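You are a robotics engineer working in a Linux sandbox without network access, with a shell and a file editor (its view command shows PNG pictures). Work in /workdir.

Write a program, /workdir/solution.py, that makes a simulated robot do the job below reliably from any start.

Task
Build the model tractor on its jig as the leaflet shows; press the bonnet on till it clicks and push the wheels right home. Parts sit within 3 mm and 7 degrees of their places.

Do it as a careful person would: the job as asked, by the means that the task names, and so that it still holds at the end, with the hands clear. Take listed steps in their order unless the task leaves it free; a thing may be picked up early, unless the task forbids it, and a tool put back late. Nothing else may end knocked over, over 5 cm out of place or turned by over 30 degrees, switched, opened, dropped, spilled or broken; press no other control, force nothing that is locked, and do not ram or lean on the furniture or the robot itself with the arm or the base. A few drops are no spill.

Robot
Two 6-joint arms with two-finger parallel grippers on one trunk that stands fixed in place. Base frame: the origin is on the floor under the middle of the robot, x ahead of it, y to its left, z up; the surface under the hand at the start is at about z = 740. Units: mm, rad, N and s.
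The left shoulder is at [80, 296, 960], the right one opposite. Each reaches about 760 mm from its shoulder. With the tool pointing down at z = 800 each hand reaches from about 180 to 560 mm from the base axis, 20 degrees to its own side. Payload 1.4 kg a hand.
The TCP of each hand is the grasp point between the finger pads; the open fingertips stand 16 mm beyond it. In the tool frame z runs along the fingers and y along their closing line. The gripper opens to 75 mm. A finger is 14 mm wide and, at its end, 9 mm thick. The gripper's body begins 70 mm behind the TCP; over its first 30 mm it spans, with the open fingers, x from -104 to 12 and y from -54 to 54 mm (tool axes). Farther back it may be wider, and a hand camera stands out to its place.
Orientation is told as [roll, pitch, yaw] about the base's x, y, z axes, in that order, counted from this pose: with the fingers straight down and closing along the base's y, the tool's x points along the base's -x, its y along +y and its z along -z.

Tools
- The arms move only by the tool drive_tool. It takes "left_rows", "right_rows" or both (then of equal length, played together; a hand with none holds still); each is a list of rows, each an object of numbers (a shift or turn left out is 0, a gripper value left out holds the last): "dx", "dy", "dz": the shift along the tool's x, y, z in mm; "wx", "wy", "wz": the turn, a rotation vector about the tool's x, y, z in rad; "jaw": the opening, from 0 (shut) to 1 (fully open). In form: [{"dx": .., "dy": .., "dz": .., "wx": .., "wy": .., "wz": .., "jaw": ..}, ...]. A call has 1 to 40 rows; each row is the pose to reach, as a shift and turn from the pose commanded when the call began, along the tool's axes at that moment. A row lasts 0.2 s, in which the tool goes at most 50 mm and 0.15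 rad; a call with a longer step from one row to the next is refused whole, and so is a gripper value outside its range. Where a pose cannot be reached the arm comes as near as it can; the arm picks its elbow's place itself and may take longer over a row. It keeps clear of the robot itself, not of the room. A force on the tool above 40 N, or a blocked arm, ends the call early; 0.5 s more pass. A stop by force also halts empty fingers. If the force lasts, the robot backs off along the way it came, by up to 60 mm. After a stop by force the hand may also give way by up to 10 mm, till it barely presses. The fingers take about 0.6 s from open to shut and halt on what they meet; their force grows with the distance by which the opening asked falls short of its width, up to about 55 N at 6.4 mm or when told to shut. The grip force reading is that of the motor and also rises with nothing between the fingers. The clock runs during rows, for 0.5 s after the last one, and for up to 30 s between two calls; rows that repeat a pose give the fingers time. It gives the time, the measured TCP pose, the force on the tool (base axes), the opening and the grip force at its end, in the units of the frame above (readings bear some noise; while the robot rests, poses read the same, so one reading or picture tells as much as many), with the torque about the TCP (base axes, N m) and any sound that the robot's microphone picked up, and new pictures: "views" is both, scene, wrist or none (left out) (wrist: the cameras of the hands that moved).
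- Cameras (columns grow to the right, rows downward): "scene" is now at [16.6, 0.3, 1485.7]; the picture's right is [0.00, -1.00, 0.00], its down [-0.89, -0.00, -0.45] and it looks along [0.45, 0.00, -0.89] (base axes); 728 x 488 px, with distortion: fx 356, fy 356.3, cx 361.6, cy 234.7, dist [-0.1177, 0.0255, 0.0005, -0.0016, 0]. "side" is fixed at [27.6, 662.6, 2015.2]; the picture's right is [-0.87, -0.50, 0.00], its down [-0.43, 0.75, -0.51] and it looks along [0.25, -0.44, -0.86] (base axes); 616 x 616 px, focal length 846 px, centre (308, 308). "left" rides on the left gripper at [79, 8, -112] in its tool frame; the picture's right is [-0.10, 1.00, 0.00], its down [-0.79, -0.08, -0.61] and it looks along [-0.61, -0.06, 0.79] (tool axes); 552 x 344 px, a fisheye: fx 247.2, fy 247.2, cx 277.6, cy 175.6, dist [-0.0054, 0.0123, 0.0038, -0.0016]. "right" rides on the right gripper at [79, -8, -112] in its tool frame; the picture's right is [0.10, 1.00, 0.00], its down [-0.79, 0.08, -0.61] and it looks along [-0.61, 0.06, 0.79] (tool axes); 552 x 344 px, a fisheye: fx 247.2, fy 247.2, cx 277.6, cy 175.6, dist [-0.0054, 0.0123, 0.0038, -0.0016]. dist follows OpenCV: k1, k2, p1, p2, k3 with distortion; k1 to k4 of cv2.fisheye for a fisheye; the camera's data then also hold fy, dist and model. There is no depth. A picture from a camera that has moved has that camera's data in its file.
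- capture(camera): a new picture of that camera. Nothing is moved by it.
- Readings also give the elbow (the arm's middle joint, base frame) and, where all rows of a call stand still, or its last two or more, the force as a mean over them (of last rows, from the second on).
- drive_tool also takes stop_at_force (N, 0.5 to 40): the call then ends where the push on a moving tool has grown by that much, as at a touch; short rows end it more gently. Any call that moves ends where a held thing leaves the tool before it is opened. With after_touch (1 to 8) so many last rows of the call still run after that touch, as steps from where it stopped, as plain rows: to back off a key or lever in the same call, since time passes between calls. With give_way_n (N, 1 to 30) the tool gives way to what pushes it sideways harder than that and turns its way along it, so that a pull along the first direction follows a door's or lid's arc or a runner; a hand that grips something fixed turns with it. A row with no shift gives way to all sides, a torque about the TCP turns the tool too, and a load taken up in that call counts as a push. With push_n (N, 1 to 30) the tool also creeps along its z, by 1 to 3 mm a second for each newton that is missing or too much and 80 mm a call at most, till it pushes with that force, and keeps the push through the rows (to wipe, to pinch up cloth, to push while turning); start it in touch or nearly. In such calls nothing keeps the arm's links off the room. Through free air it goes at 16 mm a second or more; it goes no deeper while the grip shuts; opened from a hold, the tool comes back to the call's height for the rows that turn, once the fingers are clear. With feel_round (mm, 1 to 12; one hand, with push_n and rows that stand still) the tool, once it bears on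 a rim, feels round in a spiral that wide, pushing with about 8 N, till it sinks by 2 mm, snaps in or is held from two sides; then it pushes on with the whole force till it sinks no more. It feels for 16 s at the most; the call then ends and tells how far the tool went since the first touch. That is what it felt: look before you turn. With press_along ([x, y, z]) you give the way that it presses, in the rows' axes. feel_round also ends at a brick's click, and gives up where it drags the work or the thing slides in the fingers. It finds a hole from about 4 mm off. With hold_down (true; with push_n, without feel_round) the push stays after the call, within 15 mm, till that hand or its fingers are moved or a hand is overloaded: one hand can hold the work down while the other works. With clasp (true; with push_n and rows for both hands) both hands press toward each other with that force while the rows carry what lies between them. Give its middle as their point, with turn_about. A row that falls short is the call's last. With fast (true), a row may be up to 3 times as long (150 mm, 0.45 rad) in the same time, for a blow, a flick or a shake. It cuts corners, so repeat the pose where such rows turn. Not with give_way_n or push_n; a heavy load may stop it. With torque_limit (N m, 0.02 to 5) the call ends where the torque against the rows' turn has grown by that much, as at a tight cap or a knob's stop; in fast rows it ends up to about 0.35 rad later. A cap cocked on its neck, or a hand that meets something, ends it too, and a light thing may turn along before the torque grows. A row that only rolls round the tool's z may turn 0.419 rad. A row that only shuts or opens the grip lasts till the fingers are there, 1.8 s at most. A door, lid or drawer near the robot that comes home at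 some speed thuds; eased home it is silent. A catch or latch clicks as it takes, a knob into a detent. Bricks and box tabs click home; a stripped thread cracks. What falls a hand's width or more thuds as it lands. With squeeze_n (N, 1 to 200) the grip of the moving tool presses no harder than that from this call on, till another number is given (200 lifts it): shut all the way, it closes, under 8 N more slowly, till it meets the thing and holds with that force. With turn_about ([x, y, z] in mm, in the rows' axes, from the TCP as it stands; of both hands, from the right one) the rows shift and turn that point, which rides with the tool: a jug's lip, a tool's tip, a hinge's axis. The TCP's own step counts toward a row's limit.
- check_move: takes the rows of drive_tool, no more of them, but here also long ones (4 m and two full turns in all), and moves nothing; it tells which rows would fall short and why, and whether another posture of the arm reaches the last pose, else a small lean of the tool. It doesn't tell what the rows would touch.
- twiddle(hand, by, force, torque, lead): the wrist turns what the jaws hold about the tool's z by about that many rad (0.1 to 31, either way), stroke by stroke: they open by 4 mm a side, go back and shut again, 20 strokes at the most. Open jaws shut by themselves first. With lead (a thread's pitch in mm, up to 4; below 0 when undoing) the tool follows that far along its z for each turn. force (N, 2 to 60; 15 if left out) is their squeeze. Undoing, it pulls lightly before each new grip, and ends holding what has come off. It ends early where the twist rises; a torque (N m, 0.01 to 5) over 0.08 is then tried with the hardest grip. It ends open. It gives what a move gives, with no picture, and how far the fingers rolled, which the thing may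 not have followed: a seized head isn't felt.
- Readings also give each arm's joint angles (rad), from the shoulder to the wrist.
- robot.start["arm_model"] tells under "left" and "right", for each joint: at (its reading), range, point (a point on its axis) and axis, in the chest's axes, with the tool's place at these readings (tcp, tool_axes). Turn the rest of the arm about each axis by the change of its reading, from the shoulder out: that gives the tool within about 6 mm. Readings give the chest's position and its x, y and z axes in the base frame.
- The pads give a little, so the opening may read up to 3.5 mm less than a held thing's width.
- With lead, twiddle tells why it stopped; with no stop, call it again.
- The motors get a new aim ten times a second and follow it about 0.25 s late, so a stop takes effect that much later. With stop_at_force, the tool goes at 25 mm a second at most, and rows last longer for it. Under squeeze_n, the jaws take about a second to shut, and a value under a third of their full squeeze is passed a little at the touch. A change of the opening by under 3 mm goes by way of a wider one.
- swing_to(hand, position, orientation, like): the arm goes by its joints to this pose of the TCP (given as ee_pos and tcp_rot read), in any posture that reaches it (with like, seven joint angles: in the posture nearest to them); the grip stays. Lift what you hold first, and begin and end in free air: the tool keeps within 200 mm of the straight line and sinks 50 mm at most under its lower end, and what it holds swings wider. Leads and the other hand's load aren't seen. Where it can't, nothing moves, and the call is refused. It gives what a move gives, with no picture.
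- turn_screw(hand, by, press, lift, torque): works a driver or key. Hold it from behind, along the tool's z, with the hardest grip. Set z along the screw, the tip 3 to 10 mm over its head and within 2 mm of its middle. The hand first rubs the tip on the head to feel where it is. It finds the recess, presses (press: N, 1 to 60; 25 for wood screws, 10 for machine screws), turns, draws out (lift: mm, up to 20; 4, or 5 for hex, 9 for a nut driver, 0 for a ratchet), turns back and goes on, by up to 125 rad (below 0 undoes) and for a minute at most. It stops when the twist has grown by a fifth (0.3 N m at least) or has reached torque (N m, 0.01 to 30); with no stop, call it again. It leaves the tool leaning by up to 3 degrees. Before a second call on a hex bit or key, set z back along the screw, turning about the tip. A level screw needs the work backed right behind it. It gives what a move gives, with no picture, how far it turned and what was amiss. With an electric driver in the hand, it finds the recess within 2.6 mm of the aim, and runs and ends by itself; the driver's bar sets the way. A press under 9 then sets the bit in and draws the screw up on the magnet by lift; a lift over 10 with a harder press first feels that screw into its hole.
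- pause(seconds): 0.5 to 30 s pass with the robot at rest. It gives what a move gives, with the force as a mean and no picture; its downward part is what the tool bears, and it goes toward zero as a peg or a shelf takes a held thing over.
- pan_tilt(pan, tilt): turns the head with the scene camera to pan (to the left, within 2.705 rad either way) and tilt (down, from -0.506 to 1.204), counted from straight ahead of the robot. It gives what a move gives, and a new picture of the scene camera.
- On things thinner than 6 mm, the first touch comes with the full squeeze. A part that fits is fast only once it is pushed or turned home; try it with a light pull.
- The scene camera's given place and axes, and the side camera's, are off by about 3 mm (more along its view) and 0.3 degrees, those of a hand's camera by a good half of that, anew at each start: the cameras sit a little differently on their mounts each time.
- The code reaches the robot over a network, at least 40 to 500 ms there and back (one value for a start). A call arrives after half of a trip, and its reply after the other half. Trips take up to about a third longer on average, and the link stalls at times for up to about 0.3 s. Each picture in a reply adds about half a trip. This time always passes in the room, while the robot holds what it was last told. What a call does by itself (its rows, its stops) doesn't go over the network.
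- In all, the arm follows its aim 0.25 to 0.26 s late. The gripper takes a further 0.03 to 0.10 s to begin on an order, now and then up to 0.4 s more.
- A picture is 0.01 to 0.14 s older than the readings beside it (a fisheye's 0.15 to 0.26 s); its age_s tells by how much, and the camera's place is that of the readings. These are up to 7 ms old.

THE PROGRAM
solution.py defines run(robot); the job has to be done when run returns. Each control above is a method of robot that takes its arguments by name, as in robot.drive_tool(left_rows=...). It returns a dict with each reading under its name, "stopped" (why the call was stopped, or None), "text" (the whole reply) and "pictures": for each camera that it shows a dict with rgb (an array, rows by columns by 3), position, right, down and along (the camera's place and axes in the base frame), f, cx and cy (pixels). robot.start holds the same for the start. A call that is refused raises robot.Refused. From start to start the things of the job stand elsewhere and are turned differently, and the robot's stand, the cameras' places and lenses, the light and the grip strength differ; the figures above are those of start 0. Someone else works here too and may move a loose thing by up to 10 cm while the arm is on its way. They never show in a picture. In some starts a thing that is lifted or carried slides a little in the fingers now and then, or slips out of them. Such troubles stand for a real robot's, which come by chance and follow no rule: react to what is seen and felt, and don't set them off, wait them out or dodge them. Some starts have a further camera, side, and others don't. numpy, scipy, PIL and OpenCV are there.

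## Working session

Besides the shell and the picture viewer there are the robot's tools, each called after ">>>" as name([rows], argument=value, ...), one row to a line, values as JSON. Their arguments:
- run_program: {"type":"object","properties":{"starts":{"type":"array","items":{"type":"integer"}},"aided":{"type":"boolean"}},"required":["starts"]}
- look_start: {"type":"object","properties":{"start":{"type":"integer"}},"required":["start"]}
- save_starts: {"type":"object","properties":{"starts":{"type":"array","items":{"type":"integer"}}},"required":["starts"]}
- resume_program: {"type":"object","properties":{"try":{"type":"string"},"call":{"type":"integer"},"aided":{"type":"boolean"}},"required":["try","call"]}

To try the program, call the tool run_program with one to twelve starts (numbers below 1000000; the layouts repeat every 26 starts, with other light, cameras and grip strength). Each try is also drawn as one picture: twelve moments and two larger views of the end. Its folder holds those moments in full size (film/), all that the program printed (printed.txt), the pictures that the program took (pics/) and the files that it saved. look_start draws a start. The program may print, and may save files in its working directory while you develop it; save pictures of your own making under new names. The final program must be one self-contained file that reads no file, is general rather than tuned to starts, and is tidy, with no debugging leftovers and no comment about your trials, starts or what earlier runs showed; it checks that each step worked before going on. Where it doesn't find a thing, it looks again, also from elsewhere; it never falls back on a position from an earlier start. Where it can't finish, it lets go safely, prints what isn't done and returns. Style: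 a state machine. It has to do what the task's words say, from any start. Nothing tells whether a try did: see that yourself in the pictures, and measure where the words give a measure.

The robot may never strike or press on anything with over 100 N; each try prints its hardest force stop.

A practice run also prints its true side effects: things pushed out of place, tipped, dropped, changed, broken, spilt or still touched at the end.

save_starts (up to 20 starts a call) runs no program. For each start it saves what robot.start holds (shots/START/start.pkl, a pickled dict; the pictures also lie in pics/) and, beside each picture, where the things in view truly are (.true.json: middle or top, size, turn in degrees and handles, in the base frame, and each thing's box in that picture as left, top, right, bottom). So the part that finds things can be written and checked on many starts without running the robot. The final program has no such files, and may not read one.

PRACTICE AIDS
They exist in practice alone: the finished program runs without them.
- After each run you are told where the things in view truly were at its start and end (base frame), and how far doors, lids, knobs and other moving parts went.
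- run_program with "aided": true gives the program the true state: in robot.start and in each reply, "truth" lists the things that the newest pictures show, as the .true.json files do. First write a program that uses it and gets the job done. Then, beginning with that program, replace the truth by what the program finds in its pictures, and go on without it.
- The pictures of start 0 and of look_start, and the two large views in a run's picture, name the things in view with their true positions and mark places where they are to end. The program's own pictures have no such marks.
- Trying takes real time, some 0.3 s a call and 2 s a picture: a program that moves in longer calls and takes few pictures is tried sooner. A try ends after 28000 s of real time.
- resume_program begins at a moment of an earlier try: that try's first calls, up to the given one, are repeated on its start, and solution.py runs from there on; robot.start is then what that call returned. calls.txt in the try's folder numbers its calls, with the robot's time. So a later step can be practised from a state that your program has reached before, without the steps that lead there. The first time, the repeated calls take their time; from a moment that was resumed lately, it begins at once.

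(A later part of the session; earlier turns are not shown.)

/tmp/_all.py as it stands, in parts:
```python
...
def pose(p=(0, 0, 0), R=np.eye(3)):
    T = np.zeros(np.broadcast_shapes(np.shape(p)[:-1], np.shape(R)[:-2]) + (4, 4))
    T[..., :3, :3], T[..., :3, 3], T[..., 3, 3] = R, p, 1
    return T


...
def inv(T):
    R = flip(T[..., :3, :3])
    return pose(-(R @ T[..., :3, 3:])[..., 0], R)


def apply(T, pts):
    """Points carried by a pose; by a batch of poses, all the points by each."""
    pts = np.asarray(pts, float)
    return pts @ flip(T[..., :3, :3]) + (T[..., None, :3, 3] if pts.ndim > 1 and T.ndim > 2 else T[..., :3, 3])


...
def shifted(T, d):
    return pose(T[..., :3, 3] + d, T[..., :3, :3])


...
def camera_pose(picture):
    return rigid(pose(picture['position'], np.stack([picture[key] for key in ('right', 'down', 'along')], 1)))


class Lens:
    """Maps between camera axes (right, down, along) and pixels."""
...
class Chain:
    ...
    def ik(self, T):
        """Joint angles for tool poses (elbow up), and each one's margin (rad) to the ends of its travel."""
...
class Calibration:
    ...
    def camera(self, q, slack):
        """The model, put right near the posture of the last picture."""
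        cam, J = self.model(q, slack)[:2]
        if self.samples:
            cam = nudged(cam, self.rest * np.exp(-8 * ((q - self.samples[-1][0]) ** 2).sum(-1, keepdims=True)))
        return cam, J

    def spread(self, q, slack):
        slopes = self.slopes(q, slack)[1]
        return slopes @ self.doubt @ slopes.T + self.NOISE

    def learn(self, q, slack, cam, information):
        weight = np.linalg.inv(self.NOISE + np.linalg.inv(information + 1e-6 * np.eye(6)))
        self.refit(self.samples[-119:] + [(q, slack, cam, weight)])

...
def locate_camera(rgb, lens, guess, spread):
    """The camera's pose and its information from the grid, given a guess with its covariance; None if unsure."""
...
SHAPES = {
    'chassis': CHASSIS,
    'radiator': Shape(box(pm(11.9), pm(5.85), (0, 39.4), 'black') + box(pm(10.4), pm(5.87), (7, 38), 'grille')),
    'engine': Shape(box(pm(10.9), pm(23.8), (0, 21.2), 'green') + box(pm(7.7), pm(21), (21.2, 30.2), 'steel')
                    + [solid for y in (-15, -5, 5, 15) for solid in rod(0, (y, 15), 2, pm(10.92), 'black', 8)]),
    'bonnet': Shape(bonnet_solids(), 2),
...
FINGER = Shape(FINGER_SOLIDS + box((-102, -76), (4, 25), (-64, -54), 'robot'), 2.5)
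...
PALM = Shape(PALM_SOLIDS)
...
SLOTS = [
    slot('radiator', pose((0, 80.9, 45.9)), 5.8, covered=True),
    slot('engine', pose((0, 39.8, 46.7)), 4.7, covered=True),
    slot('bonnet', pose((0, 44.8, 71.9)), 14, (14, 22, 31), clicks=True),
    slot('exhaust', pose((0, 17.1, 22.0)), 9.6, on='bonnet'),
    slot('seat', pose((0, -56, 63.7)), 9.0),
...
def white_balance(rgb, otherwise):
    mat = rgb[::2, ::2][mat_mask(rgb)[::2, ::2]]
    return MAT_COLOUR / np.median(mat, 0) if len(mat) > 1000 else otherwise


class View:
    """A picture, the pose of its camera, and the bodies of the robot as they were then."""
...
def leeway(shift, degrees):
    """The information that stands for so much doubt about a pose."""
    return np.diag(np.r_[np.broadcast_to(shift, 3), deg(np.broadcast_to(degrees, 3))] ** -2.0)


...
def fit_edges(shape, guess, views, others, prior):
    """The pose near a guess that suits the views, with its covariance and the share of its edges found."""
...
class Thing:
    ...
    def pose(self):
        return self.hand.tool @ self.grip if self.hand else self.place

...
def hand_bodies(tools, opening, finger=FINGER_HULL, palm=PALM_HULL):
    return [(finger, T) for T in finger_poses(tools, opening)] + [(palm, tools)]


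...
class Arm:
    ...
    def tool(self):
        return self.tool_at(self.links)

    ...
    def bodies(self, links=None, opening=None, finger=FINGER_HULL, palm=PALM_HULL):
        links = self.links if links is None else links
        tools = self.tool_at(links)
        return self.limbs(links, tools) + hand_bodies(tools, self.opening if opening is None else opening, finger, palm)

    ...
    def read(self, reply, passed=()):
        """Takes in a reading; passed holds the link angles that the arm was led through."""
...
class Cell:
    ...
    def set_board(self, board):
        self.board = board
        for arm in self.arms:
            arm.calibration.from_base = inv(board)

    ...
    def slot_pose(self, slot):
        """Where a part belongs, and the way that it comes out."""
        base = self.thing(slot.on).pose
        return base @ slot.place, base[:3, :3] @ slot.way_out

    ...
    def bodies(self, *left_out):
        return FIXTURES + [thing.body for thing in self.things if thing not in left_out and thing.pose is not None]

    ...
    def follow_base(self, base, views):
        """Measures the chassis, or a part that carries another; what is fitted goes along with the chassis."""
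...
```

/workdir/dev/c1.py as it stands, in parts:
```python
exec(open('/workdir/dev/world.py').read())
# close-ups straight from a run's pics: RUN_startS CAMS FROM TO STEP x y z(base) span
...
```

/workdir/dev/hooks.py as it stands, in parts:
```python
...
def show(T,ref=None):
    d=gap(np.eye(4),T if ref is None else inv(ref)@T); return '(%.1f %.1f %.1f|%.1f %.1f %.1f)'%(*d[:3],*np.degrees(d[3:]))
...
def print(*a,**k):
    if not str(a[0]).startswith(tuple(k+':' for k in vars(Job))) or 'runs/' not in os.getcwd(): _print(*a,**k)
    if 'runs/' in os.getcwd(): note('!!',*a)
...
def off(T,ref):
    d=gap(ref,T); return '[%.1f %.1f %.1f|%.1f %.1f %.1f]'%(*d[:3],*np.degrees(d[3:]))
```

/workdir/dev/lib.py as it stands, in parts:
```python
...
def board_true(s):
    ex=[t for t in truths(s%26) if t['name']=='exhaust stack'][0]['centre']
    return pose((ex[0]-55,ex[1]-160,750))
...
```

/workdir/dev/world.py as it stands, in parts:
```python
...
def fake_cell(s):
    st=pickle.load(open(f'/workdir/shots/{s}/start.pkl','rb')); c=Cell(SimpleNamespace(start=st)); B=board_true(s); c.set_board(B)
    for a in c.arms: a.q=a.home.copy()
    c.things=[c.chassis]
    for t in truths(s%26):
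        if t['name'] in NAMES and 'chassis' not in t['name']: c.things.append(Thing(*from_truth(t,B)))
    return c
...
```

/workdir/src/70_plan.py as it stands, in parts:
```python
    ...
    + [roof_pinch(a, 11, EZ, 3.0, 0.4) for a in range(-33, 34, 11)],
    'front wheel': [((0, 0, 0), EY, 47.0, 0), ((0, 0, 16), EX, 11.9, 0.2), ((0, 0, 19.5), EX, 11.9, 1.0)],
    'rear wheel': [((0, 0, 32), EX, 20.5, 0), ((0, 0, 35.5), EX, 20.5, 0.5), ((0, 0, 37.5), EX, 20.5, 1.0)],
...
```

```bash
cd /workdir && cat > dev/replay.py <<'EOF'
exec(open('/workdir/dev/world.py').read())
import json
def picture_of(f):
    p=json.load(open(f[:-3]+'json')); p['rgb']=cv2.imread(f)[:,:,::-1].copy(); return p
def replay(run,s,upto=9999):
    """views of a run without snapshots: call -> View (board frame)"""
    st=pickle.load(open(f'/workdir/shots/{s}/start.pkl','rb')); c=Cell(SimpleNamespace(start=st)); c.set_board(board_true(s%26))
    fs=sorted(glob.glob(f'/workdir/runs/{run}_start{s}/pics/*.png'),key=lambda f:int(os.path.basename(f).split('_')[0]))
    cache=f'/workdir/runs/{run}_start{s}/cams.pkl'; D=pickle.load(open(cache,'rb')) if os.path.exists(cache) else {}
    V={}
    for f in fs:
        n=int(os.path.basename(f).split('_')[0]); side=f.split('_')[-1][:-4]
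        if n==0 or n>upto or side not in('left','right'): continue
        arm=c.arms[side=='right']; p=picture_of(f); k=arm.calibration
        arm.q=arm.chain.ik(camera_pose(p)@inv(arm.read_mount))[0]
        if n not in D or D.get('upto',0)<upto:
            r=locate_camera(p['rgb'],Lens(p),k.camera(arm.q,arm.slack)[0],k.spread(arm.q,arm.slack)+np.diag([.5]*3+[1e-5]*3))
            if r: k.learn(arm.q,arm.slack,*r)
            D[n]=(r[0] if r else k.camera(arm.q,arm.slack)[0],r[1] if r else None)
        c.balances[side]=white_balance(p['rgb'],c.balances[side])
        V[n]=View(p,D[n][0],[],c.balances[side],1.0 if D[n][1] is not None else 0.3); V[n].side=side; V[n].info=D[n][1]; V[n].tool=D[n][0]@inv(arm.read_mount)
    D['upto']=max(upto,D.get('upto',0)); pickle.dump(D,open(cache,'wb'))
    return c,V
def build(c,n):
    for s in SLOTS[:n]:
        t=next(t for t in c.things if t.kind==s.kind and not t.slot); t.place=c.slot_pose(s)[0]; t.slot=s
EOF
cat > dev/c2.py <<'EOF'
exec(open('/workdir/dev/replay.py').read())
c,V=replay('041',242); build(c,8); sl=SLOTS[8]; sh=SHAPES['front wheel']
ns=[n for n in V if 664<n<850]
for a,b in zip(ns,ns[1:]):
    if b==a+1:
        vs=[V[a],V[b]]
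        for v in vs: v.robot=hand_bodies(V[a].tool,12.5,FINGER,PALM)
        share=c.follow_base(c.chassis,vs); seat=c.slot_pose(sl)[0]
        T=pose(apply(V[a].tool,(0,0,0))); 
        best=max((fit_edges(sh,shifted(seat,(h,0,0)),vs,c.bodies(),leeway(2,4)) for h in (12,17,22,30,40)),key=lambda f:f.share)
        nose=apply(best.pose,(-6.5,0,0))-apply(seat,(-6.5,0,0))
        print(a,'chassis',show(c.chassis.pose),'%.2f'%share,'wheel',off(best.pose,seat),'nose',nose-(16.4,0,0),'%.2f'%best.share,[v.trust for v in vs],np.sqrt(np.diag(best.doubt))[:3])
EOF
time OMP_NUM_THREADS=1 timeout 550 python3 -u dev/c2.py | cat
```

```text
  leaning 0.33 0.59 (-11.8 0.2 5.4|-0.1 13.9 1.2)
666 chassis (-11.8 0.2 5.4|-0.1 13.9 1.2) 0.59 wheel [42.4 -1.5 -1.7|0.8 -1.2 -1.3] nose [25.9 -1.4 -1.9] 0.71 [1.0, 1.0] [0.2 0.2 0.4]
  leaning 0.30 0.61 (-11.9 0.2 5.5|-0.1 14.1 1.1)
670 chassis (-11.9 0.2 5.5|-0.1 14.1 1.1) 0.61 wheel [30.2 2.2 -1.7|1.6 -3.3 -1.0] nose [13.7  2.3 -2.1] 0.73 [1.0, 1.0] [0.1 0.2 0.3]
  leaning 0.28 0.59 (-12.8 0.2 5.7|-0.2 14.6 1.6)
674 chassis (-12.8 0.2 5.7|-0.2 14.6 1.6) 0.59 wheel [17.4 0.2 -1.6|1.5 -1.7 -2.0] nose [ 1.   0.4 -1.7] 0.66 [1.0, 1.0] [0.1 0.2 0.4]
  leaning 0.27 0.60 (-13.1 0.1 5.8|-0.2 14.7 1.8)
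678 chassis (-13.1 0.1 5.8|-0.2 14.7 1.8) 0.60 wheel [17.1 -0.0 -1.4|1.9 -0.3 -0.7] nose [ 0.7 -0.  -1.4] 0.67 [1.0, 1.0] [0.1 0.2 0.3]
  leaning 0.24 0.59 (-12.6 -0.0 4.5|-0.2 13.3 2.1)
682 chassis (-12.6 -0.0 4.5|-0.2 13.3 2.1) 0.59 wheel [17.3 -0.4 -1.2|1.2 0.7 -1.1] nose [ 0.9 -0.3 -1.2] 0.68 [1.0, 1.0] [0.1 0.2 0.3]
  leaning 0.22 0.59 (-13.0 -0.1 4.6|-0.2 13.6 2.1)
686 chassis (-13.0 -0.1 4.6|-0.2 13.6 2.1) 0.59 wheel [17.0 -0.7 -1.2|1.3 -0.3 -0.5] nose [ 0.6 -0.7 -1.3] 0.69 [1.0, 1.0] [0.1 0.2 0.3]
  leaning 0.22 0.59 (-13.1 -0.1 4.8|-0.2 13.7 2.1)
690 chassis (-13.1 -0.1 4.8|-0.2 13.7 2.1) 0.59 wheel [17.1 -0.8 -1.1|1.1 -1.0 -0.6] nose [ 0.7 -0.8 -1.2] 0.68 [1.0, 1.0] [0.1 0.2 0.4]
  leaning 0.21 0.57 (-13.1 -0.1 4.3|-0.2 13.3 2.3)
694 chassis (-13.1 -0.1 4.3|-0.2 13.3 2.3) 0.57 wheel [17.2 -0.9 -1.0|1.2 -0.4 -1.2] nose [ 0.8 -0.8 -1.1] 0.69 [1.0, 1.0] [0.1 0.2 0.4]
  leaning 0.21 0.56 (-13.1 -0.1 4.2|-0.1 13.2 2.2)
698 chassis (-13.1 -0.1 4.2|-0.1 13.2 2.2) 0.56 wheel [17.0 -0.9 -1.0|0.9 -0.4 -0.9] nose [ 0.6 -0.8 -1.1] 0.68 [1.0, 1.0] [0.1 0.2 0.4]
  leaning 0.20 0.57 (-14.4 -0.1 5.8|-0.2 15.2 2.2)
702 chassis (-14.4 -0.1 5.8|-0.2 15.2 2.2) 0.57 wheel [17.6 -1.3 -1.1|1.2 -3.4 -0.9] nose [ 1.1 -1.2 -1.4] 0.69 [1.0, 1.0] [0.1 0.2 0.4]
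  leaning 0.21 0.56 (-14.5 -0.0 6.0|-0.2 15.4 2.0)
706 chassis (-14.5 -0.0 6.0|-0.2 15.4 2.0) 0.56 wheel [17.5 -0.8 -1.0|1.4 -2.6 -0.6] nose [ 1.  -0.8 -1.3] 0.70 [1.0, 1.0] [0.1 0.2 0.3]
  leaning 0.21 0.56 (-13.4 0.0 4.4|-0.2 13.5 2.2)
711 chassis (-13.4 0.0 4.4|-0.2 13.5 2.2) 0.56 wheel [17.1 -1.0 -1.2|0.8 -0.8 -1.3] nose [ 0.6 -0.8 -1.3] 0.67 [1.0, 1.0] [0.1 0.2 0.4]
  leaning 0.15 0.54 (-15.0 0.3 5.6|-0.0 15.3 1.2)
728 chassis (-15.0 0.3 5.6|-0.0 15.3 1.2) 0.54 wheel [42.1 -1.0 2.5|-0.9 -13.9 -1.4] nose [25.5 -0.9  1. ] 0.71 [1.0, 1.0] [0.1 0.2 0.3]
  leaning 0.21 0.61 (-14.5 0.2 5.3|0.0 15.0 1.5)
732 chassis (-14.5 0.2 5.3|0.0 15.0 1.5) 0.61 wheel [28.1 1.2 -1.0|0.6 -0.4 0.2] nose [11.7  1.1 -1.1] 0.74 [1.0, 1.0] [0.1 0.2 0.3]
  leaning 0.21 0.55 (-13.5 0.1 4.6|-0.1 13.8 1.7)
736 chassis (-13.5 0.1 4.6|-0.1 13.8 1.7) 0.55 wheel [17.1 -0.2 -1.1|0.3 0.6 -0.7] nose [ 0.7 -0.1 -1.1] 0.72 [1.0, 1.0] [0.2 0.2 0.3]
  leaning 0.20 0.53 (-14.4 0.3 5.3|-0.0 14.8 1.3)
740 chassis (-14.4 0.3 5.3|-0.0 14.8 1.3) 0.53 wheel [16.9 -0.6 -1.1|0.3 -0.2 -0.4] nose [ 0.5 -0.5 -1.1] 0.71 [1.0, 1.0] [0.2 0.2 0.3]
  leaning 0.19 0.55 (-13.7 0.1 4.6|-0.1 13.9 1.8)
744 chassis (-13.7 0.1 4.6|-0.1 13.9 1.8) 0.55 wheel [17.0 -1.2 -0.9|-0.1 0.3 -0.8] nose [ 0.6 -1.1 -0.9] 0.71 [1.0, 1.0] [0.2 0.2 0.3]
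  leaning 0.20 0.52 (-14.5 0.2 5.4|-0.0 15.1 1.2)
748 chassis (-14.5 0.2 5.4|-0.0 15.1 1.2) 0.52 wheel [16.6 -1.2 -1.0|-0.2 -0.2 0.6] nose [ 0.2 -1.3 -1. ] 0.73 [1.0, 1.0] [0.1 0.2 0.3]
  leaning 0.20 0.53 (-14.6 0.2 5.4|0.0 15.1 1.3)
752 chassis (-14.6 0.2 5.4|0.0 15.1 1.3) 0.53 wheel [16.7 -1.7 -1.0|-0.4 -0.0 0.7] nose [ 0.3 -1.7 -1. ] 0.72 [1.0, 1.0] [0.1 0.2 0.3]
  leaning 0.19 0.51 (-13.9 -0.1 4.6|-0.1 14.0 1.9)
756 chassis (-13.9 -0.1 4.6|-0.1 14.0 1.9) 0.51 wheel [16.9 -2.1 -0.9|-0.1 0.2 -0.5] nose [ 0.5 -2.  -0.9] 0.70 [1.0, 1.0] [0.2 0.2 0.3]
  leaning 0.20 0.53 (-14.7 0.2 5.4|0.0 15.2 1.3)
760 chassis (-14.7 0.2 5.4|0.0 15.2 1.3) 0.53 wheel [16.7 -1.2 -1.0|-0.3 -0.5 -0.2] nose [ 0.3 -1.2 -1.1] 0.71 [1.0, 1.0] [0.2 0.2 0.3]
  leaning 0.20 0.51 (-14.9 0.2 5.6|0.0 15.3 1.4)
764 chassis (-14.9 0.2 5.6|0.0 15.3 1.4) 0.51 wheel [16.8 -1.5 -1.0|-0.6 -0.4 0.9] nose [ 0.4 -1.6 -1.1] 0.72 [1.0, 1.0] [0.1 0.2 0.3]
  leaning 0.17 0.49 (-14.9 0.2 5.5|0.0 15.3 1.5)
768 chassis (-14.9 0.2 5.5|0.0 15.3 1.5) 0.49 wheel [16.7 -1.8 -1.0|-0.7 -1.3 1.1] nose [ 0.3 -1.9 -1.1] 0.72 [1.0, 1.0] [0.1 0.2 0.3]
  leaning 0.19 0.50 (-15.0 0.2 5.6|0.0 15.3 1.6)
773 chassis (-15.0 0.2 5.6|0.0 15.3 1.6) 0.50 wheel [16.9 -1.5 -1.0|-0.7 -1.1 0.9] nose [ 0.5 -1.6 -1.1] 0.71 [1.0, 1.0] [0.1 0.2 0.3]
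  leaning 0.26 0.47 (-13.9 0.0 5.3|-0.1 15.0 1.5)
790 chassis (-13.9 0.0 5.3|-0.1 15.0 1.5) 0.47 wheel [40.4 -2.7 -1.0|-2.1 -14.8 -2.9] nose [23.7 -2.4 -2.6] 0.68 [1.0, 1.0] [0.1 0.7 0.3]
  leaning 0.27 0.48 (-13.6 -0.2 5.6|-0.2 14.7 1.5)
794 chassis (-13.6 -0.2 5.6|-0.2 14.7 1.5) 0.48 wheel [28.1 -1.4 -1.1|-0.3 -2.3 -0.6] nose [11.7 -1.3 -1.3] 0.72 [1.0, 1.0] [0.1 0.4 0.2]
  leaning 0.28 0.48 (-13.5 -0.1 5.5|-0.1 14.8 1.6)
798 chassis (-13.5 -0.1 5.5|-0.1 14.8 1.6) 0.48 wheel [16.8 -0.1 -1.2|-0.2 -1.9 -0.2] nose [ 0.3 -0.1 -1.4] 0.75 [1.0, 1.0] [0.1 0.4 0.2]
  leaning 0.28 0.48 (-13.9 -0.0 5.3|-0.0 14.8 1.6)
802 chassis (-13.9 -0.0 5.3|-0.0 14.8 1.6) 0.48 wheel [16.5 -0.1 -1.2|-0.5 -1.5 0.1] nose [ 0.1 -0.1 -1.4] 0.75 [1.0, 1.0] [0.1 0.4 0.2]
  leaning 0.29 0.47 (-14.0 0.1 5.3|-0.0 15.1 1.6)
806 chassis (-14.0 0.1 5.3|-0.0 15.1 1.6) 0.47 wheel [16.4 -0.2 -0.9|-0.3 -1.5 0.2] nose [-0.  -0.2 -1.1] 0.74 [1.0, 1.0] [0.1 0.4 0.2]
  leaning 0.27 0.46 (-14.2 -0.1 5.4|-0.1 15.1 1.6)
810 chassis (-14.2 -0.1 5.4|-0.1 15.1 1.6) 0.46 wheel [16.1 0.4 -0.9|-0.0 -1.4 0.1] nose [-0.3  0.4 -1. ] 0.75 [1.0, 1.0] [0.1 0.4 0.3]
  leaning 0.28 0.47 (-14.4 -0.1 5.3|-0.1 15.2 1.6)
814 chassis (-14.4 -0.1 5.3|-0.1 15.2 1.6) 0.47 wheel [16.4 0.0 -0.8|0.2 -0.8 0.2] nose [-0.  -0.  -0.9] 0.74 [1.0, 1.0] [0.1 0.4 0.2]
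  leaning 0.26 0.47 (-14.2 -0.0 5.4|-0.1 15.2 1.7)
818 chassis (-14.2 -0.0 5.4|-0.1 15.2 1.7) 0.47 wheel [16.2 -0.2 -0.9|-0.4 -0.7 0.2] nose [-0.2 -0.2 -0.9] 0.73 [1.0, 1.0] [0.1 0.4 0.3]
  leaning 0.28 0.47 (-14.5 -0.1 5.6|-0.2 15.3 1.7)
822 chassis (-14.5 -0.1 5.6|-0.2 15.3 1.7) 0.47 wheel [16.3 -1.0 -0.9|-0.3 -1.1 0.3] nose [-0.2 -1.1 -1. ] 0.73 [1.0, 1.0] [0.1 0.4 0.3]
  leaning 0.28 0.45 (-14.5 -0.1 5.4|-0.0 15.4 1.5)
826 chassis (-14.5 -0.1 5.4|-0.0 15.4 1.5) 0.45 wheel [16.1 -1.0 -0.8|-0.2 -0.8 0.4] nose [-0.4 -1.1 -0.9] 0.73 [1.0, 1.0] [0.1 0.4 0.3]
real	0m34.966s
user	0m34.661s
sys	0m0.184s
```

```bash
cd /workdir && cat > dev/c3.py <<'EOF'
exec(open('/workdir/dev/replay.py').read())
s,lo,hi,nb=map(int,sys.argv[2:6])
c,V=replay(sys.argv[1],s); build(c,nb)
globals()['note']=lambda *a:0
ns=[n for n in V if lo<=n<=hi]; i=0
while i<len(ns):
    g=[ns[i]]
    if i+1<len(ns) and ns[i+1]==ns[i]+1: g.append(ns[i+1])
    i+=len(g); vs=[V[n] for n in g]
    for v in vs: v.robot=[b for w in vs for b in hand_bodies(w.tool,12.5,FINGER,PALM)]
    share=c.follow_base(c.chassis,vs)
    print(g,[v.side[0] for v in vs],'chassis',show(c.chassis.pose),'%.2f'%share,'tool',vs[0].tool[:3,3],vs[0].tool[:3,2])
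EOF
time OMP_NUM_THREADS=1 timeout 550 python3 -u dev/c3.py 041 242 425 666 6 | cat
```

```text
[428] ['l'] chassis (0.0 0.0 0.0|0.0 0.0 0.0) 0.35 tool [144.5 174.7  63.9] [ 0.3  0.1 -1. ]
[436] ['l'] chassis (0.0 0.0 0.0|0.0 0.0 0.0) 0.35 tool [154.1 178.4  46.2] [ 0.2  0.1 -1. ]
[441] ['l'] chassis (-11.8 -0.0 5.1|0.0 14.0 0.7) 0.62 tool [  49.2 -109.8  228.7] [ 0.  -1.  -0.1]
[445] ['r'] chassis (-9.9 0.0 3.8|-0.0 12.1 0.3) 0.58 tool [  50.4 -151.   259.9] [-0.1  0.5 -0.9]
[454] ['r'] chassis (-10.3 0.2 3.9|-0.1 12.6 0.3) 0.65 tool [  45.6 -128.7  225.7] [-0.1  0.5 -0.9]
[464, 465] ['r', 'l'] chassis (-11.3 0.0 4.2|-0.1 12.6 1.3) 0.70 tool [ 47.5 -56.3 118.4] [ 0.1 -0.  -1. ]
[468, 469] ['r', 'l'] chassis (-11.3 -0.0 4.2|-0.1 12.6 1.3) 0.68 tool [ 45.6 -55.7 102.9] [ 0.1  0.  -1. ]
[472, 473] ['r', 'l'] chassis (-13.0 -0.1 5.4|-0.2 15.3 1.3) 0.68 tool [ 42.  -56.5 100.6] [ 0.1  0.  -1. ]
[476, 477] ['r', 'l'] chassis (-14.6 -0.3 7.7|-0.2 18.4 1.1) 0.64 tool [ 45.2 -57.2  98.8] [ 0.1  0.  -1. ]
[480] ['r'] chassis (-11.5 -0.0 4.1|-0.2 12.7 1.3) 0.71 tool [ 46.3 -56.2 117.6] [ 0.1 -0.  -1. ]
[483] ['l'] chassis (-12.8 -0.5 3.6|0.0 13.2 0.4) 0.52 tool [84.8 65.5 98.6] [ 0.2 -0.8 -0.5]
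[493, 494] ['r', 'l'] chassis (-11.7 0.1 4.3|-0.2 12.9 1.2) 0.66 tool [ 33.1 -55.9 126.2] [ 0.3 -0.  -0.9]
[497, 498] ['r', 'l'] chassis (-11.7 0.1 4.5|-0.2 12.9 1.2) 0.65 tool [ 43.9 -55.9 104.1] [ 0.1 -0.  -1. ]
[501, 502] ['r', 'l'] chassis (-15.4 -0.2 7.2|-0.4 19.0 1.1) 0.67 tool [ 44.3 -56.8  99.3] [ 0.1 -0.  -1. ]
[505] ['r'] chassis (-11.2 0.2 4.1|-0.2 12.4 1.2) 0.69 tool [ 33.1 -55.7 127.1] [ 0.3 -0.  -0.9]
[508] ['l'] chassis (-12.2 0.2 5.4|-0.3 14.5 0.6) 0.59 tool [104.5  42.6  68.6] [ 0.  -0.9 -0.5]
[519, 520] ['r', 'l'] chassis (-11.1 0.2 4.0|-0.1 12.5 1.3) 0.66 tool [ 29.8 -57.  125.3] [ 0.3 -0.  -0.9]
[523, 524] ['r', 'l'] chassis (-11.0 0.2 4.2|-0.1 12.5 1.2) 0.67 tool [ 42.3 -56.4 103.2] [ 0.1 -0.  -1. ]
[527, 528] ['r', 'l'] chassis (-11.1 0.2 4.2|-0.1 12.5 1.2) 0.66 tool [ 42.8 -55.2  98.2] [ 0.1 -0.  -1. ]
[531, 532] ['r', 'l'] chassis (-13.6 0.1 5.5|-0.2 15.7 1.4) 0.66 tool [ 41.6 -55.4  90. ] [ 0.1  0.  -1. ]
[537, 538] ['r', 'l'] chassis (-11.7 0.1 4.3|-0.1 12.8 1.6) 0.64 tool [ 50.1 -56.6 131.4] [ 0.1 -0.  -1. ]
[547] ['r'] chassis (0.0 0.0 0.0|0.0 0.0 0.0) 0.35 tool [  81.4 -343.1   43.9] [ 0.  0. -1.]
[550] ['r'] chassis (0.0 0.0 0.0|0.0 0.0 0.0) 0.35 tool [ 148.6 -280.8   55.5] [ 0.  -0.1 -1. ]
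[553] ['r'] chassis (-9.9 0.4 3.9|-0.2 12.3 0.3) 0.62 tool [  64.  -263.7   66. ] [ 0.2  0.  -1. ]
[559] ['r'] chassis (-11.6 0.0 5.6|-0.1 13.6 0.2) 0.79 tool [  74.3 -265.1   48.3] [ 0.2  0.  -1. ]
[562] ['r'] chassis (-13.0 -0.6 5.0|0.0 13.9 0.6) 0.35 tool [  -8.7 -122.8  215.7] [-0.2  0.9 -0.4]
[565] ['l'] chassis (-10.8 -0.3 3.7|-0.1 12.6 0.9) 0.66 tool [-52.9 -91.5 257.2] [ 0.6 -0.4 -0.6]
[575] ['l'] chassis (-10.6 -0.1 3.7|-0.3 12.3 0.9) 0.67 tool [ -23.4 -106.6  235.4] [ 0.6 -0.5 -0.6]
[582] ['l'] chassis (-12.7 0.0 5.3|0.0 15.5 0.4) 0.53 tool [ 36.9 -95.4 262.5] [-0. -1.  0.]
[585] ['r'] chassis (-10.2 0.3 3.8|-0.2 12.2 0.6) 0.64 tool [  16.2 -182.1  270.1] [ 0.3  0.9 -0. ]
[595] ['r'] chassis (-10.8 0.4 3.8|-0.2 12.9 0.7) 0.65 tool [  32.1 -139.3  271.2] [ 0.3  0.9 -0. ]
[604, 605] ['r', 'l'] chassis (-10.8 -0.2 4.6|-0.1 12.6 0.9) 0.55 tool [ -9.1 -58.3 149.3] [-0.2  0.3 -0.9]
[608, 609] ['r', 'l'] chassis (-11.8 -0.2 5.0|-0.1 13.6 1.1) 0.53 tool [-12.9 -57.8 136.5] [-0.2  0.3 -0.9]
[612, 613] ['r', 'l'] chassis (-9.5 -0.2 4.3|0.0 11.1 0.9) 0.53 tool [-15.5 -60.8 126.7] [-0.2  0.3 -0.9]
[616, 617] ['r', 'l'] chassis (-11.7 -0.1 4.8|-0.1 13.4 1.1) 0.53 tool [-17.4 -60.  120.4] [-0.2  0.3 -0.9]
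[620, 621] ['r', 'l'] chassis (-8.5 0.2 4.4|0.6 9.4 0.7) 0.49 tool [-19.  -60.3 117.7] [-0.2  0.3 -0.9]
[627, 628] ['r', 'l'] chassis (-10.1 -0.2 4.4|-0.0 12.3 0.7) 0.51 tool [ -8.8 -59.8 160. ] [-0.2  0.3 -0.9]
[631] ['l'] chassis (-10.3 -0.5 4.1|-0.0 13.7 0.2) 0.47 tool [-119.6  -44.8  118.6] [ 0.2 -0.5 -0.8]
[634] ['r'] chassis (-10.4 0.2 3.9|-0.1 12.5 1.0) 0.55 tool [  43.3 -138.8  144.3] [ 0.6  0.1 -0.8]
[642] ['r'] chassis (0.0 0.0 0.0|0.0 0.0 0.0) 0.35 tool [165.6 -90.6 109.6] [ 0.4  0.6 -0.7]
[645] ['r'] chassis (-11.0 -0.1 5.0|0.1 13.4 0.9) 0.52 tool [ 160.7 -112.6  112.7] [ 0.5  0.6 -0.7]
[650] ['l'] chassis (-12.0 0.1 5.3|-0.0 14.3 0.3) 0.46 tool [133.7 -86.6  71.9] [ 0.  -0.8 -0.6]
[658] ['l'] chassis (-7.4 0.2 1.9|0.1 9.8 0.1) 0.41 tool [ 130.7 -117.5   65.1] [-0.  -0.8 -0.6]
[666] ['l'] chassis (-10.3 0.4 3.8|0.1 11.0 1.0) 0.56 tool [79.9 93.2 39.1] [-0.2 -0.6 -0.8]
real	0m23.912s
user	0m23.513s
sys	0m0.393s
```

```bash
cd /workdir && cat src/70_plan.py
```

```text
# ----------------------------------------------------------------------------------------------
# Grasps, and the order of grasps that takes a part from where it is to its slot
# ----------------------------------------------------------------------------------------------
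def roof_pinch(degrees, x, line, width, price):
    """A pinch on a mudguard's roof, at some angle from its top."""
    R = spin(EX, degrees)[:3, :3]
    return R @ (x, 0, 48.4 if line is EZ else 45) - 9 * EZ, R @ line, width, price


# Where the pads may meet a part: the point between them, the closing line, the width, and a price.
PINCHES = {
    'engine': [((0, 0, 18), EX, 21.8, 0), ((0, 10, 18), EX, 21.8, 0.3), ((0, 0, 14), EY, 47.6, 0.2),
               ((0, 0, 15.1), EZ, 30.2, 0.4)],
    'radiator': [((0, 0, 29), EX, 23.8, 0), ((0, 0, 31), EY, 11.7, 0.2), ((0, 0, 20), EX, 23.8, 0.2),
                 ((0, 0, 9), EY, 11.7, 0.4)],
    'bonnet': [((0, y, 13), EX, 36.2, price) for y, price in ((0, 0), (-18, 0.2), (18, 0.9))],
    'exhaust': [((0, 0, 27), EX, 11.6, 0), ((0, 0, 17), EX, 11.6, 0.4)],
    'seat': [((0, -7, 23), EX, 27.1, 0), ((0, -11.5, 31), EY, 4.8, 0.8), ((0, -1, 19), EY, 25.4, 1.5),
             ((0, -11.5, 32), EX, 26.6, 0.8), ((0, 0, 7), EX, 13.7, 0.3), ((0, 0, 7), EY, 13.7, 0.3)],
    'steering wheel': [((0, 0, 9.7), swung(EZ, deg(a), EX), 33.8, 0) for a in (0, 15, 30, 45)],
    'mudguard': [((7.4, 0, 28), EY, 63.8, 4.5), ((12, 0, 28), EY, 63.8, 4.8), ((0, 0, 10), EX, 3.6, 0.3)]
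    + [roof_pinch(a, 7.4, EX, 18.4, 0.2 + abs(a) / 60) for a in (0, -25, 25)]
    + [roof_pinch(a, 11, EZ, 3.0, 0.4) for a in range(-33, 34, 11)],
    'front wheel': [((0, 0, 0), EY, 47.0, 0), ((0, 0, 16), EX, 11.9, 0.2), ((0, 0, 19.5), EX, 11.9, 1.0)],
    'rear wheel': [((0, 0, 32), EX, 20.5, 0), ((0, 0, 35.5), EX, 20.5, 0.5), ((0, 0, 37.5), EX, 20.5, 1.0)],
}
EDGE_PINCHES = (('mudguard', 63.8), ('seat', 25.4))  # squeezed hard between thin edges, a part may roll out
BACK_OFF, DESCENT = 42.0, 45.0
LIFT, HOVERS = 25.0, (21.0, 17.0, 13.0)
SPARE_TO_TAKE, SPARE_TO_LEAVE, SPARED_IF_TIGHT = 14.0, 8.0, 7.0
REGRASP_PRICE = 3.0
LEANS = pose(9 * EZ) @ spin(EX, np.array([0, -9, 9, -18, 18])) @ pose(-9 * EZ)


def open_for(width, spare=SPARE_TO_TAKE):
    return np.minimum(width + spare, FULL_OPENING)


@lru_cache
def grasps(kind):
    """Tool poses in the part's frame that hold it, with their widths and prices."""
    rows = []
    for point, line, width, price in PINCHES[kind]:
        for angle, y in product(range(0, 360, 5), (line, -line)):
            fingers = swung(line, deg(angle), unit(np.cross(line, EY if abs(line[0]) > 0.99 else EX)))
            depth, extra = (11, 0.4) if angle % 10 else (6, 0)
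            axes = np.stack([np.cross(y, fingers), y, fingers], 1)
            rows.append((pose(point - depth * fingers, axes), width, price + extra))
    tools, widths, prices = map(np.array, zip(*rows))
    part = Obstacles([(SHAPES[kind], pose())])
    good = np.ones(len(tools), bool)
    for back, opening, room in ((0, widths + 1, -1.2), (2, open_for(widths), 2.5), (BACK_OFF, 0, 3)):
        good &= part.distance(hand_bodies(backed(tools, back), opening), 6.0) > room
    return SimpleNamespace(tools=tools[good], widths=widths[good], prices=prices[good])


def backed(tools, distance=BACK_OFF):
    return tools @ pose(-distance * EZ)


def shortfall(value, good, least, stretch=1e-9):
    """A price that grows to 1 as a value falls from good to least, and steeply for a last stretch below that."""
    price = (np.maximum(good - value, 0) / (good - least)) ** 2 + 4 * np.maximum(least - value, 0) / stretch
    return np.where(value < least - stretch, np.inf, price)


class Choices:
    """What each grasp costs an arm with a part at some sites, for each turn that leaves the part as it is
    and each lean of the hand that the closing fingers would even out.

    The prices begin as lower bounds; the room round the hand is checked only at sites that are asked about."""

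    def __init__(self, cell, arm, thing, sites, some, way_out, spare, overshoot, leans):
        self.cell, self.arm, self.obstacles = cell, arm, Obstacles(cell.bodies(thing))
        self.way_out, self.way_on = way_out, -overshoot * unit(way_out)
        turns = symmetries(thing.kind)
        self.places, self.leans = sites[:, None] @ np.tile(turns, (len(leans), 1, 1)), np.repeat(leans, len(turns), 0)
        self.some, self.openings = some, open_for(some.widths, np.array([[spare], [spare - SPARED_IF_TIGHT]]))
        self.prices = np.full(self.places.shape[:2] + some.widths.shape, np.inf)
        self.tight = np.zeros(self.prices.shape, np.int8)
        which = np.nonzero(self.places[:, :, 2, :3] @ some.tools[:, :3, 2].T < 0.2)
        tools = self.tools(*which)
        near = arm.chain.ik(cell.board @ tools)[1] > 0
        which, tools = tuple(index[near] for index in which), tools[near]
        if len(tools):
            ground = hand_height(tools, self.openings[0, which[2]])
            uneven = np.abs(self.leans[which[1], 1, 2]) * (some.widths[which[2]] + 15)
            self.prices[which] = (shortfall(ground, 3.0, -0.5, 1.5) + 3 * shortfall(-uneven, 0, -9) ** 0.5
                                  + 0.8 * np.maximum(tools[:, 2, 2] + 0.7, 0) + arm.dislike(tools))
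        self.exact, self.least = np.isinf(self.prices), self.prices.min(1)

    def tools(self, site, turns, grasp):
        return self.places[site, turns] @ self.some.tools[grasp] @ self.leans[turns]

    def step(self, kind, site, grasp):
        best = self.prices[site, :, grasp].argmin()
        return SimpleNamespace(kind=kind, arm=self.arm, place=self.places[site, best], lean=self.leans[best],
                               grasp=self.some.tools[grasp], width=self.some.widths[grasp],
                               opening=self.openings[self.tight[site, best, grasp], grasp])

    def crowding(self, tools, openings, grace, stretch):
        """A price for the nearness of other things to the hand, as it comes and goes."""
        prices = np.zeros(len(tools))
        for passed in (tools, backed(tools, BACK_OFF / 2), backed(tools), shifted(tools, self.way_out)):
            good = np.isfinite(prices)
            room = self.obstacles.distance(hand_bodies(passed[good], openings[good]), 9.0)
            prices[good] += shortfall(room + grace[good], 9.0, 0.5, stretch) / 2
        return prices

    def check(self, site):
        """Makes the least prices at a site exact; tells whether any was not."""
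        prices, exact = self.prices[site], self.exact[site]
        for rounds in count():
            which = np.nonzero(~exact[prices.argmin(0), np.arange(prices.shape[1])])[0]
            if len(which) == 0:
                self.least[site] = prices.min(0)
                return rounds > 0
            turns = prices[:, which].argmin(0)
            tools, openings = self.tools(site, turns, which), self.openings[0, which]
            ends = np.stack([tools, backed(tools), shifted(tools, self.way_out), shifted(tools, self.way_on)])
            links, margin = self.arm.links_for(ends, 1)
            bulk = corners(self.arm.limbs(links[:3], ends[:3]) + [(PALM_HULL, ends[:3])])
            whole = np.concatenate([bulk, corners(hand_bodies(ends[:3], openings)[:2])], -2)
            grace = 1.5 * np.isinf(self.some.prices[which])
            extra = shortfall(margin.min(0) + grace / 75, 0.2, 0.05, 0.025)
            extra += shortfall(ground_distance(bulk).min((0, 2)) + grace, 15, 5, 4)
            extra += shortfall(furniture_distance(whole).min((0, 2)) + grace, 25, 1, 2)
            extra += shortfall(self.arm.trunk_room(links[[1, 2]], openings).min(0) + 2 * grace, 30, 6, 3)
            rest, crowding = np.isfinite(extra), np.full(len(which), np.inf)
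            room = self.obstacles.distance(hand_bodies(tools[rest], self.some.widths[which[rest]]), 3.0)
            extra[rest] += 2 * shortfall(room + grace[rest] / 2, 3.0, 0.3, 2.0)
            for tight, stretch in enumerate((0.1, 2.3)):
                rest = np.isfinite(extra) & np.isinf(crowding)
                openings = self.openings[tight, which[rest]]
                crowding[rest] = 2.5 * tight + self.crowding(tools[rest], openings, grace[rest], stretch)
                self.tight[site, turns[rest], which[rest]] = tight
            prices[turns, which] += extra + crowding
            exact[turns, which] = True


class Meetings:
    """What it costs to pass a part in the air from each grasp of one arm to each grasp of the other."""

    def __init__(self, cell, giver, thing, some):
        self.cell, self.giver, self.taker, self.some = cell, giver, cell.other(giver), some
        turns = symmetries(thing.kind)
        self.turns = turns[::max(1, len(turns) // 16)]
        self.onward = (self.turns[:, None] @ some.tools).reshape(-1, 4, 4)
        facing = (some.tools[:, :3, 2] @ self.onward[:, :3, 2].T).astype(np.float32)
        self.prices = REGRASP_PRICE + shortfall(-facing, 0.0, -0.5).astype(np.float32)
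        self.exact, self.spots = np.isinf(self.prices), {}

    @cached_property
    def held_out(self):
        """Tool poses (base frame) in which the giver can hold a part out between the arms."""
        draw, n = self.cell.random.uniform, 4000
        tools = pose(np.stack([draw(300, 430, n), draw(-90, 90, n), draw(930, 1030, n)], 1),
                     Rotation.random(n, random_state=1).as_matrix())
        tools = tools[(self.giver.chain.ik(tools)[1] > 0.25) & (tools[:, 2, 2] < 0.2)][:250]
        return tools[self.prices_for(self.giver, tools) < 1]

    def prices_for(self, arm, tools):
        margin = np.minimum(*(arm.chain.ik(T)[1] for T in (tools, backed(tools, 50))))
        prices = shortfall(margin, 0.3, 0.1) + 0.5 * np.maximum(tools[..., 2, 2] + 0.5, 0)
        good = np.isfinite(prices)
        if good.any():
            tools = inv(self.cell.board) @ tools[good]
            pts = corners([(PALM_HULL, tools), (PALM_HULL, backed(tools, 50))])
            room = np.minimum(furniture_distance(pts), trunk_distance(apply(self.cell.board, pts)) - 20)
            prices[good] += shortfall(room.min(-1), 40, 20) + shortfall(pts[..., 2].min(-1), 150, 125)
            prices[good] += arm.dislike(tools)
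        return prices

    def check(self, gives, takes):
        """Makes the prices of these pairs of grasps exact."""
        widths = self.some.widths
        for give in np.unique(gives):
            some = takes[gives == give]
            tools, openings = inv(self.some.tools[give]) @ self.onward[some], open_for(widths[some % len(widths)])
            extra = np.zeros(len(some))
            for opening, ours, theirs in ((widths[give], 0, 0), (widths[give], 0, 15), (open_for(widths[give]), 0, 0),
                                          (open_for(widths[give]), 15, 0)):
                good, hand = np.isfinite(extra), Obstacles(hand_bodies(backed(pose(), ours), opening))
                near = hand.distance(hand_bodies(backed(tools[good], theirs), openings[good]), 10.0)
                extra[good] += shortfall(near, 10.0, 4.0) / 3
            for i in np.nonzero(np.isfinite(extra))[0]:
                prices = self.prices_for(self.taker, self.held_out @ tools[i])
                extra[i] += prices.min()
                self.spots[give, some[i]] = inv(self.cell.board) @ self.held_out[prices.argmin()]
            self.prices[give, some] += extra
            self.exact[give, some] = True


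def resting_sites(cell, thing, least_steadiness):
    """Poses in which a part can be set down at free spots of the mat, and a price for each."""
    shape, spots = thing.shape, np.mgrid[-85:110:15, -265:270:15, 15:16].reshape(3, -1).T.astype(float)
    room = np.min([other.outside(apply(inv(T), spots)) for other, T in cell.bodies(thing)], 0)
    room = np.minimum(room - shape.radius, 60) * (beyond_mat(spots) < -shape.radius - 3)
    spots = [spots[np.argmax(room - size(spots[:, :2] - wish) / 6)] for wish in ((-40, 210), (-80, 0), (20, -150))]
    sites, prices = zip(*[(pose(spot) @ T @ pose(R=R) @ pose(-shape.middle), 10 / steadiness) for spot in spots
                          for steadiness, R in rests(thing.kind) if steadiness > least_steadiness
                          for T in turns_about(EZ, 8)])
    return set_down(shape, np.array(sites)), np.array(prices)


def grasp_held(thing):
    return SimpleNamespace(tools=inv(thing.grip)[None], widths=np.array([thing.width]), prices=np.array([np.inf]))


def easiest_take(cell, thing, way_out):
    """The step that gets a part into a free hand most easily, or None."""
    some, options = grasps(thing.kind), []
    for arm in cell.free_arms():
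        choices = Choices(cell, arm, thing, thing.place[None], some, way_out, SPARE_TO_TAKE, 3, LEANS[:1])
        choices.check(0)
        prices = choices.least[0] + some.prices
        options.append((prices.min(), choices.step('take', 0, prices.argmin())))
    price, step = min(options, key=lambda option: option[0])
    return step if np.isfinite(price) else None


def easiest_rest(cell, thing):
    """The step that sets a held part down most easily, or None."""
    sites, prices = resting_sites(cell, thing, 3)
    choices = Choices(cell, thing.hand, thing, sites, grasp_held(thing), EZ * LIFT, SPARE_TO_TAKE, 3, LEANS[:1])
    for site in range(len(sites)):
        choices.check(site)
    prices = prices + choices.least[:, 0]
    return choices.step('put_down', prices.argmin(), 0) if np.isfinite(prices.min()) else None


def pushed(shape, T, point, way, length):
    """The poses that a lying part passes as a fingertip pushes a point of it along a level way."""
    poses = [T]
    for _ in range(int(length / 5)):
        lever = (point - apply(poses[-1], shape.middle)) * (1, 1, 0)
        angle = np.degrees(np.cross(lever, 5 * way)[2] / (lever @ lever + (0.6 * shape.radius) ** 2))
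        poses.append(pose(point + 5 * way) @ spin(EZ, angle) @ pose(-point) @ poses[-1])
        point = point + 5 * way
    return np.array(poses)


def free_pushes(cell, thing):
    """Pushes, at random, that leave a part clear of all else and on the same level."""
    shape, obstacles, pushes = thing.shape, Obstacles(cell.bodies(thing)), []
    skin = apply(thing.place, shape.skin)
    skin = skin[skin[:, 2] < skin[:, 2].min() + 14]
    for angle, share, length in cell.random.uniform((0, 0.1, 15), (2 * np.pi, 0.9, 65), (120, 3)):
        way, across = swung(EZ, angle, EX), skin @ swung(EZ, angle, EY)
        point = skin[np.argmin(skin @ way + 3 * np.abs(across - across.min() - share * np.ptp(across)))]
        poses = pushed(shape, thing.place, point, way, length)
        room, pts = obstacles.distance([(shape, poses)]), apply(poses[-1], shape.corners)
        if (room.min() > min(room[0] - 0.5, 4) and np.ptp(set_down(shape, poses)[:, 2, 3]) < 2
                and apart(poses[0], poses[-1])[1] < 50
                and furniture_distance(pts).min() > 0 and pts[:, 0].min() > TABLE_FRONT + 30):
            pushes.append(SimpleNamespace(start=point - 16 * way, shift=way * (length + 8), place=poses[-1]))
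    return pushes[:40]


def easiest_nudge(cell, thing):
    """The push with shut fingers that brings a part to where it is most easily taken, else nearer; or None."""
    pushes, some = free_pushes(cell, thing), grasps(thing.kind)
    sites = np.array([thing.place] + [push.place for push in pushes])
    prices = 30 + apply(sites, thing.shape.middle)[:, 0] / 10
    for arm in cell.arms:
        choices = Choices(cell, arm, thing, sites, some, EZ * LIFT, SPARE_TO_TAKE, 3, LEANS[:1])
        for site in range(len(sites)):
            choices.check(site)
        prices = np.minimum(prices, (choices.least + some.prices).min(1))
    options = []
    for price, push in sorted(zip(prices[1:], pushes), key=lambda pair: pair[0]):
        ground = TABLE_Z * (beyond_mat(push.start) > 8)
        for arm in cell.arms:
            tools = pose(push.start) @ cell.tool_turns(arm, push.start, 500) @ pose(-14 * EZ)
            tools = shifted(tools, np.outer(ground + 3 - corners(hand_bodies(tools, 0)[:2])[..., 2].min(-1), EZ))
            tools = tools[arm.chain.ik(cell.board @ tools)[1] > 0.03][:120]
            extra = np.zeros(len(tools))
            for shift, left_out in ((0, None), (DESCENT * EZ / 2, None), (DESCENT * EZ, None),
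                                    (push.shift / 2, thing), (push.shift, thing)):
                good = np.isfinite(extra)
                if good.any():
                    links, margin = arm.links_for(shifted(tools[good], shift), 1)
                    room = cell.clearance(arm, links, cell.obstacles(arm, left_out=left_out), False, 0)
                    room = np.minimum(room, arm.trunk_room(links, 0))
                    extra[good] += (shortfall(margin, 0.2, 0.04) + shortfall(room, 4, 1)) / 3
            if np.isfinite(extra).any():
                step = SimpleNamespace(kind='nudge', arm=arm, tool=tools[extra.argmin()], **vars(push))
                options.append((price + extra.min(), step))
        if len(options) > 3:
            break
    note('  nudges', len(pushes), np.sort(prices[1:])[:6], [round(float(option[0]), 1) for option in options])
    return min(options, key=lambda option: option[0])[1] if options else None


class Plan:
    """The cheapest way for a part into a slot, by at most three changes of grasp; step is what to do first."""

    def __init__(self, cell, thing, slot):
        self.cell, self.thing, self.some = cell, thing, grasps(thing.kind)
        if thing.hand:
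            self.some = SimpleNamespace(**{key: np.concatenate([held, getattr(self.some, key)])
                                           for key, held in vars(grasp_held(thing)).items()})
        place, way_out = cell.slot_pose(slot)
        self.fits = self.choices(place[None], way_out * (slot.depth + min(HOVERS)), SPARE_TO_LEAVE, 8)
        self.entry = np.full((2, len(self.some.tools)), np.inf)
        if thing.hand:
            self.entry[cell.arms.index(thing.hand), 0] = 0
        else:
            self.picks = self.choices(thing.place[None], leans=LEANS[:1] if thing.kind in HOLDERS else LEANS)
            for a, choices in enumerate(self.picks):
                choices.check(0)
                self.entry[a] = choices.least[0] + self.some.prices
        for choices in self.fits:
            choices.check(0)
        self.price, self.step = self.solve(0)
        for changes, worth_it in ((2, REGRASP_PRICE + 0.5), (3, 4 * REGRASP_PRICE)):
            if self.price > worth_it and np.isfinite(self.entry).any():
                self.price, self.step = next(filter(None, map(self.solve, [changes] * 700)), (self.price, self.step))

    def choices(self, sites, way_out=EZ * LIFT, spare=SPARE_TO_TAKE, overshoot=8.0, leans=LEANS[:1]):
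        return [Choices(self.cell, arm, self.thing, sites, self.some, way_out, spare, overshoot, leans)
                for arm in self.cell.arms]

    @cached_property
    def meetings(self):
        return [Meetings(self.cell, arm, self.thing, self.some) for arm in self.cell.arms]

    @cached_property
    def stations(self):
        """The choices at free spots of the mat, with the part set down in each way; and each such site's price."""
        if self.thing.kind in HOLDERS:
            return self.choices(pose(1000 * EZ)[None]), np.array([np.inf])
        sites, prices = resting_sites(self.cell, self.thing, 9)
        return self.choices(sites), prices + REGRASP_PRICE

    def solve(self, changes):
        """The price and the first step; None if a lower bound on the way had to be made exact."""
        arms, some = self.cell.arms, self.some
        values, options = [np.array([choices.least[0] for choices in self.fits])], []
        for _ in range(changes):
            (stations, site_prices), onward = self.stations, values[-1] + some.prices
            from_site = site_prices + np.min([(stations[a].least + onward[a]).min(1) for a in (0, 1)], 0)
            by_site = [choices.least + from_site[:, None] for choices in stations]
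            by_hand = [meetings.prices + np.tile(onward[1 - a], len(meetings.turns)).astype(np.float32)
                       for a, meetings in enumerate(self.meetings)]
            options.append((by_site, by_hand))
            values.append(np.min([values[0], np.min(by_site, 1), [prices.min(1) for prices in by_hand]], 0))
        entry, price, steps = self.entry, (self.entry + values[-1]).min(), []
        while np.isfinite(price):
            a, g = np.unravel_index((entry + values[-1]).argmin(), entry.shape)
            if not steps and not self.thing.hand:
                steps.append(self.picks[a].step('take', 0, g))
            if values[0][a, g] <= values.pop()[a, g] if len(values) > 1 else True:
                steps.append(self.fits[a].step('insert', 0, g))
                note('  plan %.1f' % price, *[f'{step.kind}/{step.arm.side}' for step in steps])
                return price, steps[0]
            by_site, by_hand = options.pop()
            if by_site[a][:, g].min() <= by_hand[a][g].min():
                stations, site = self.stations[0], by_site[a][:, g].argmin()
                if any([choices.check(site) for choices in stations]):
                    return None
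                steps.append(stations[a].step('put_down', site, g))
                entry = np.array([choices.least[site] + some.prices for choices in stations])
            else:
                meetings, taken = self.meetings[a], by_hand[a][g].argmin()
                if not meetings.exact[g, taken]:
                    totals = np.where(meetings.exact, np.inf, by_hand[a] + entry[a][:, None].astype(np.float32))
                    rows = np.argsort(totals.min(1))[:4]
                    best = np.argsort(totals[rows], 1)[:, :50]
                    finite = np.isfinite(np.take_along_axis(totals[rows], best, 1))
                    meetings.check(rows[np.nonzero(finite)[0]], best[finite])
                    return None
                width = some.widths[taken % len(some.widths)]
                steps.append(SimpleNamespace(kind='hand_over', arm=arms[a], tool=meetings.spots[g, taken], lean=pose(),
                                             grasp=meetings.onward[taken], width=width, opening=open_for(width)))
                entry = np.full(entry.shape, np.inf)
                entry[1 - a, taken % len(some.widths)] = 0
        return np.inf, None
```

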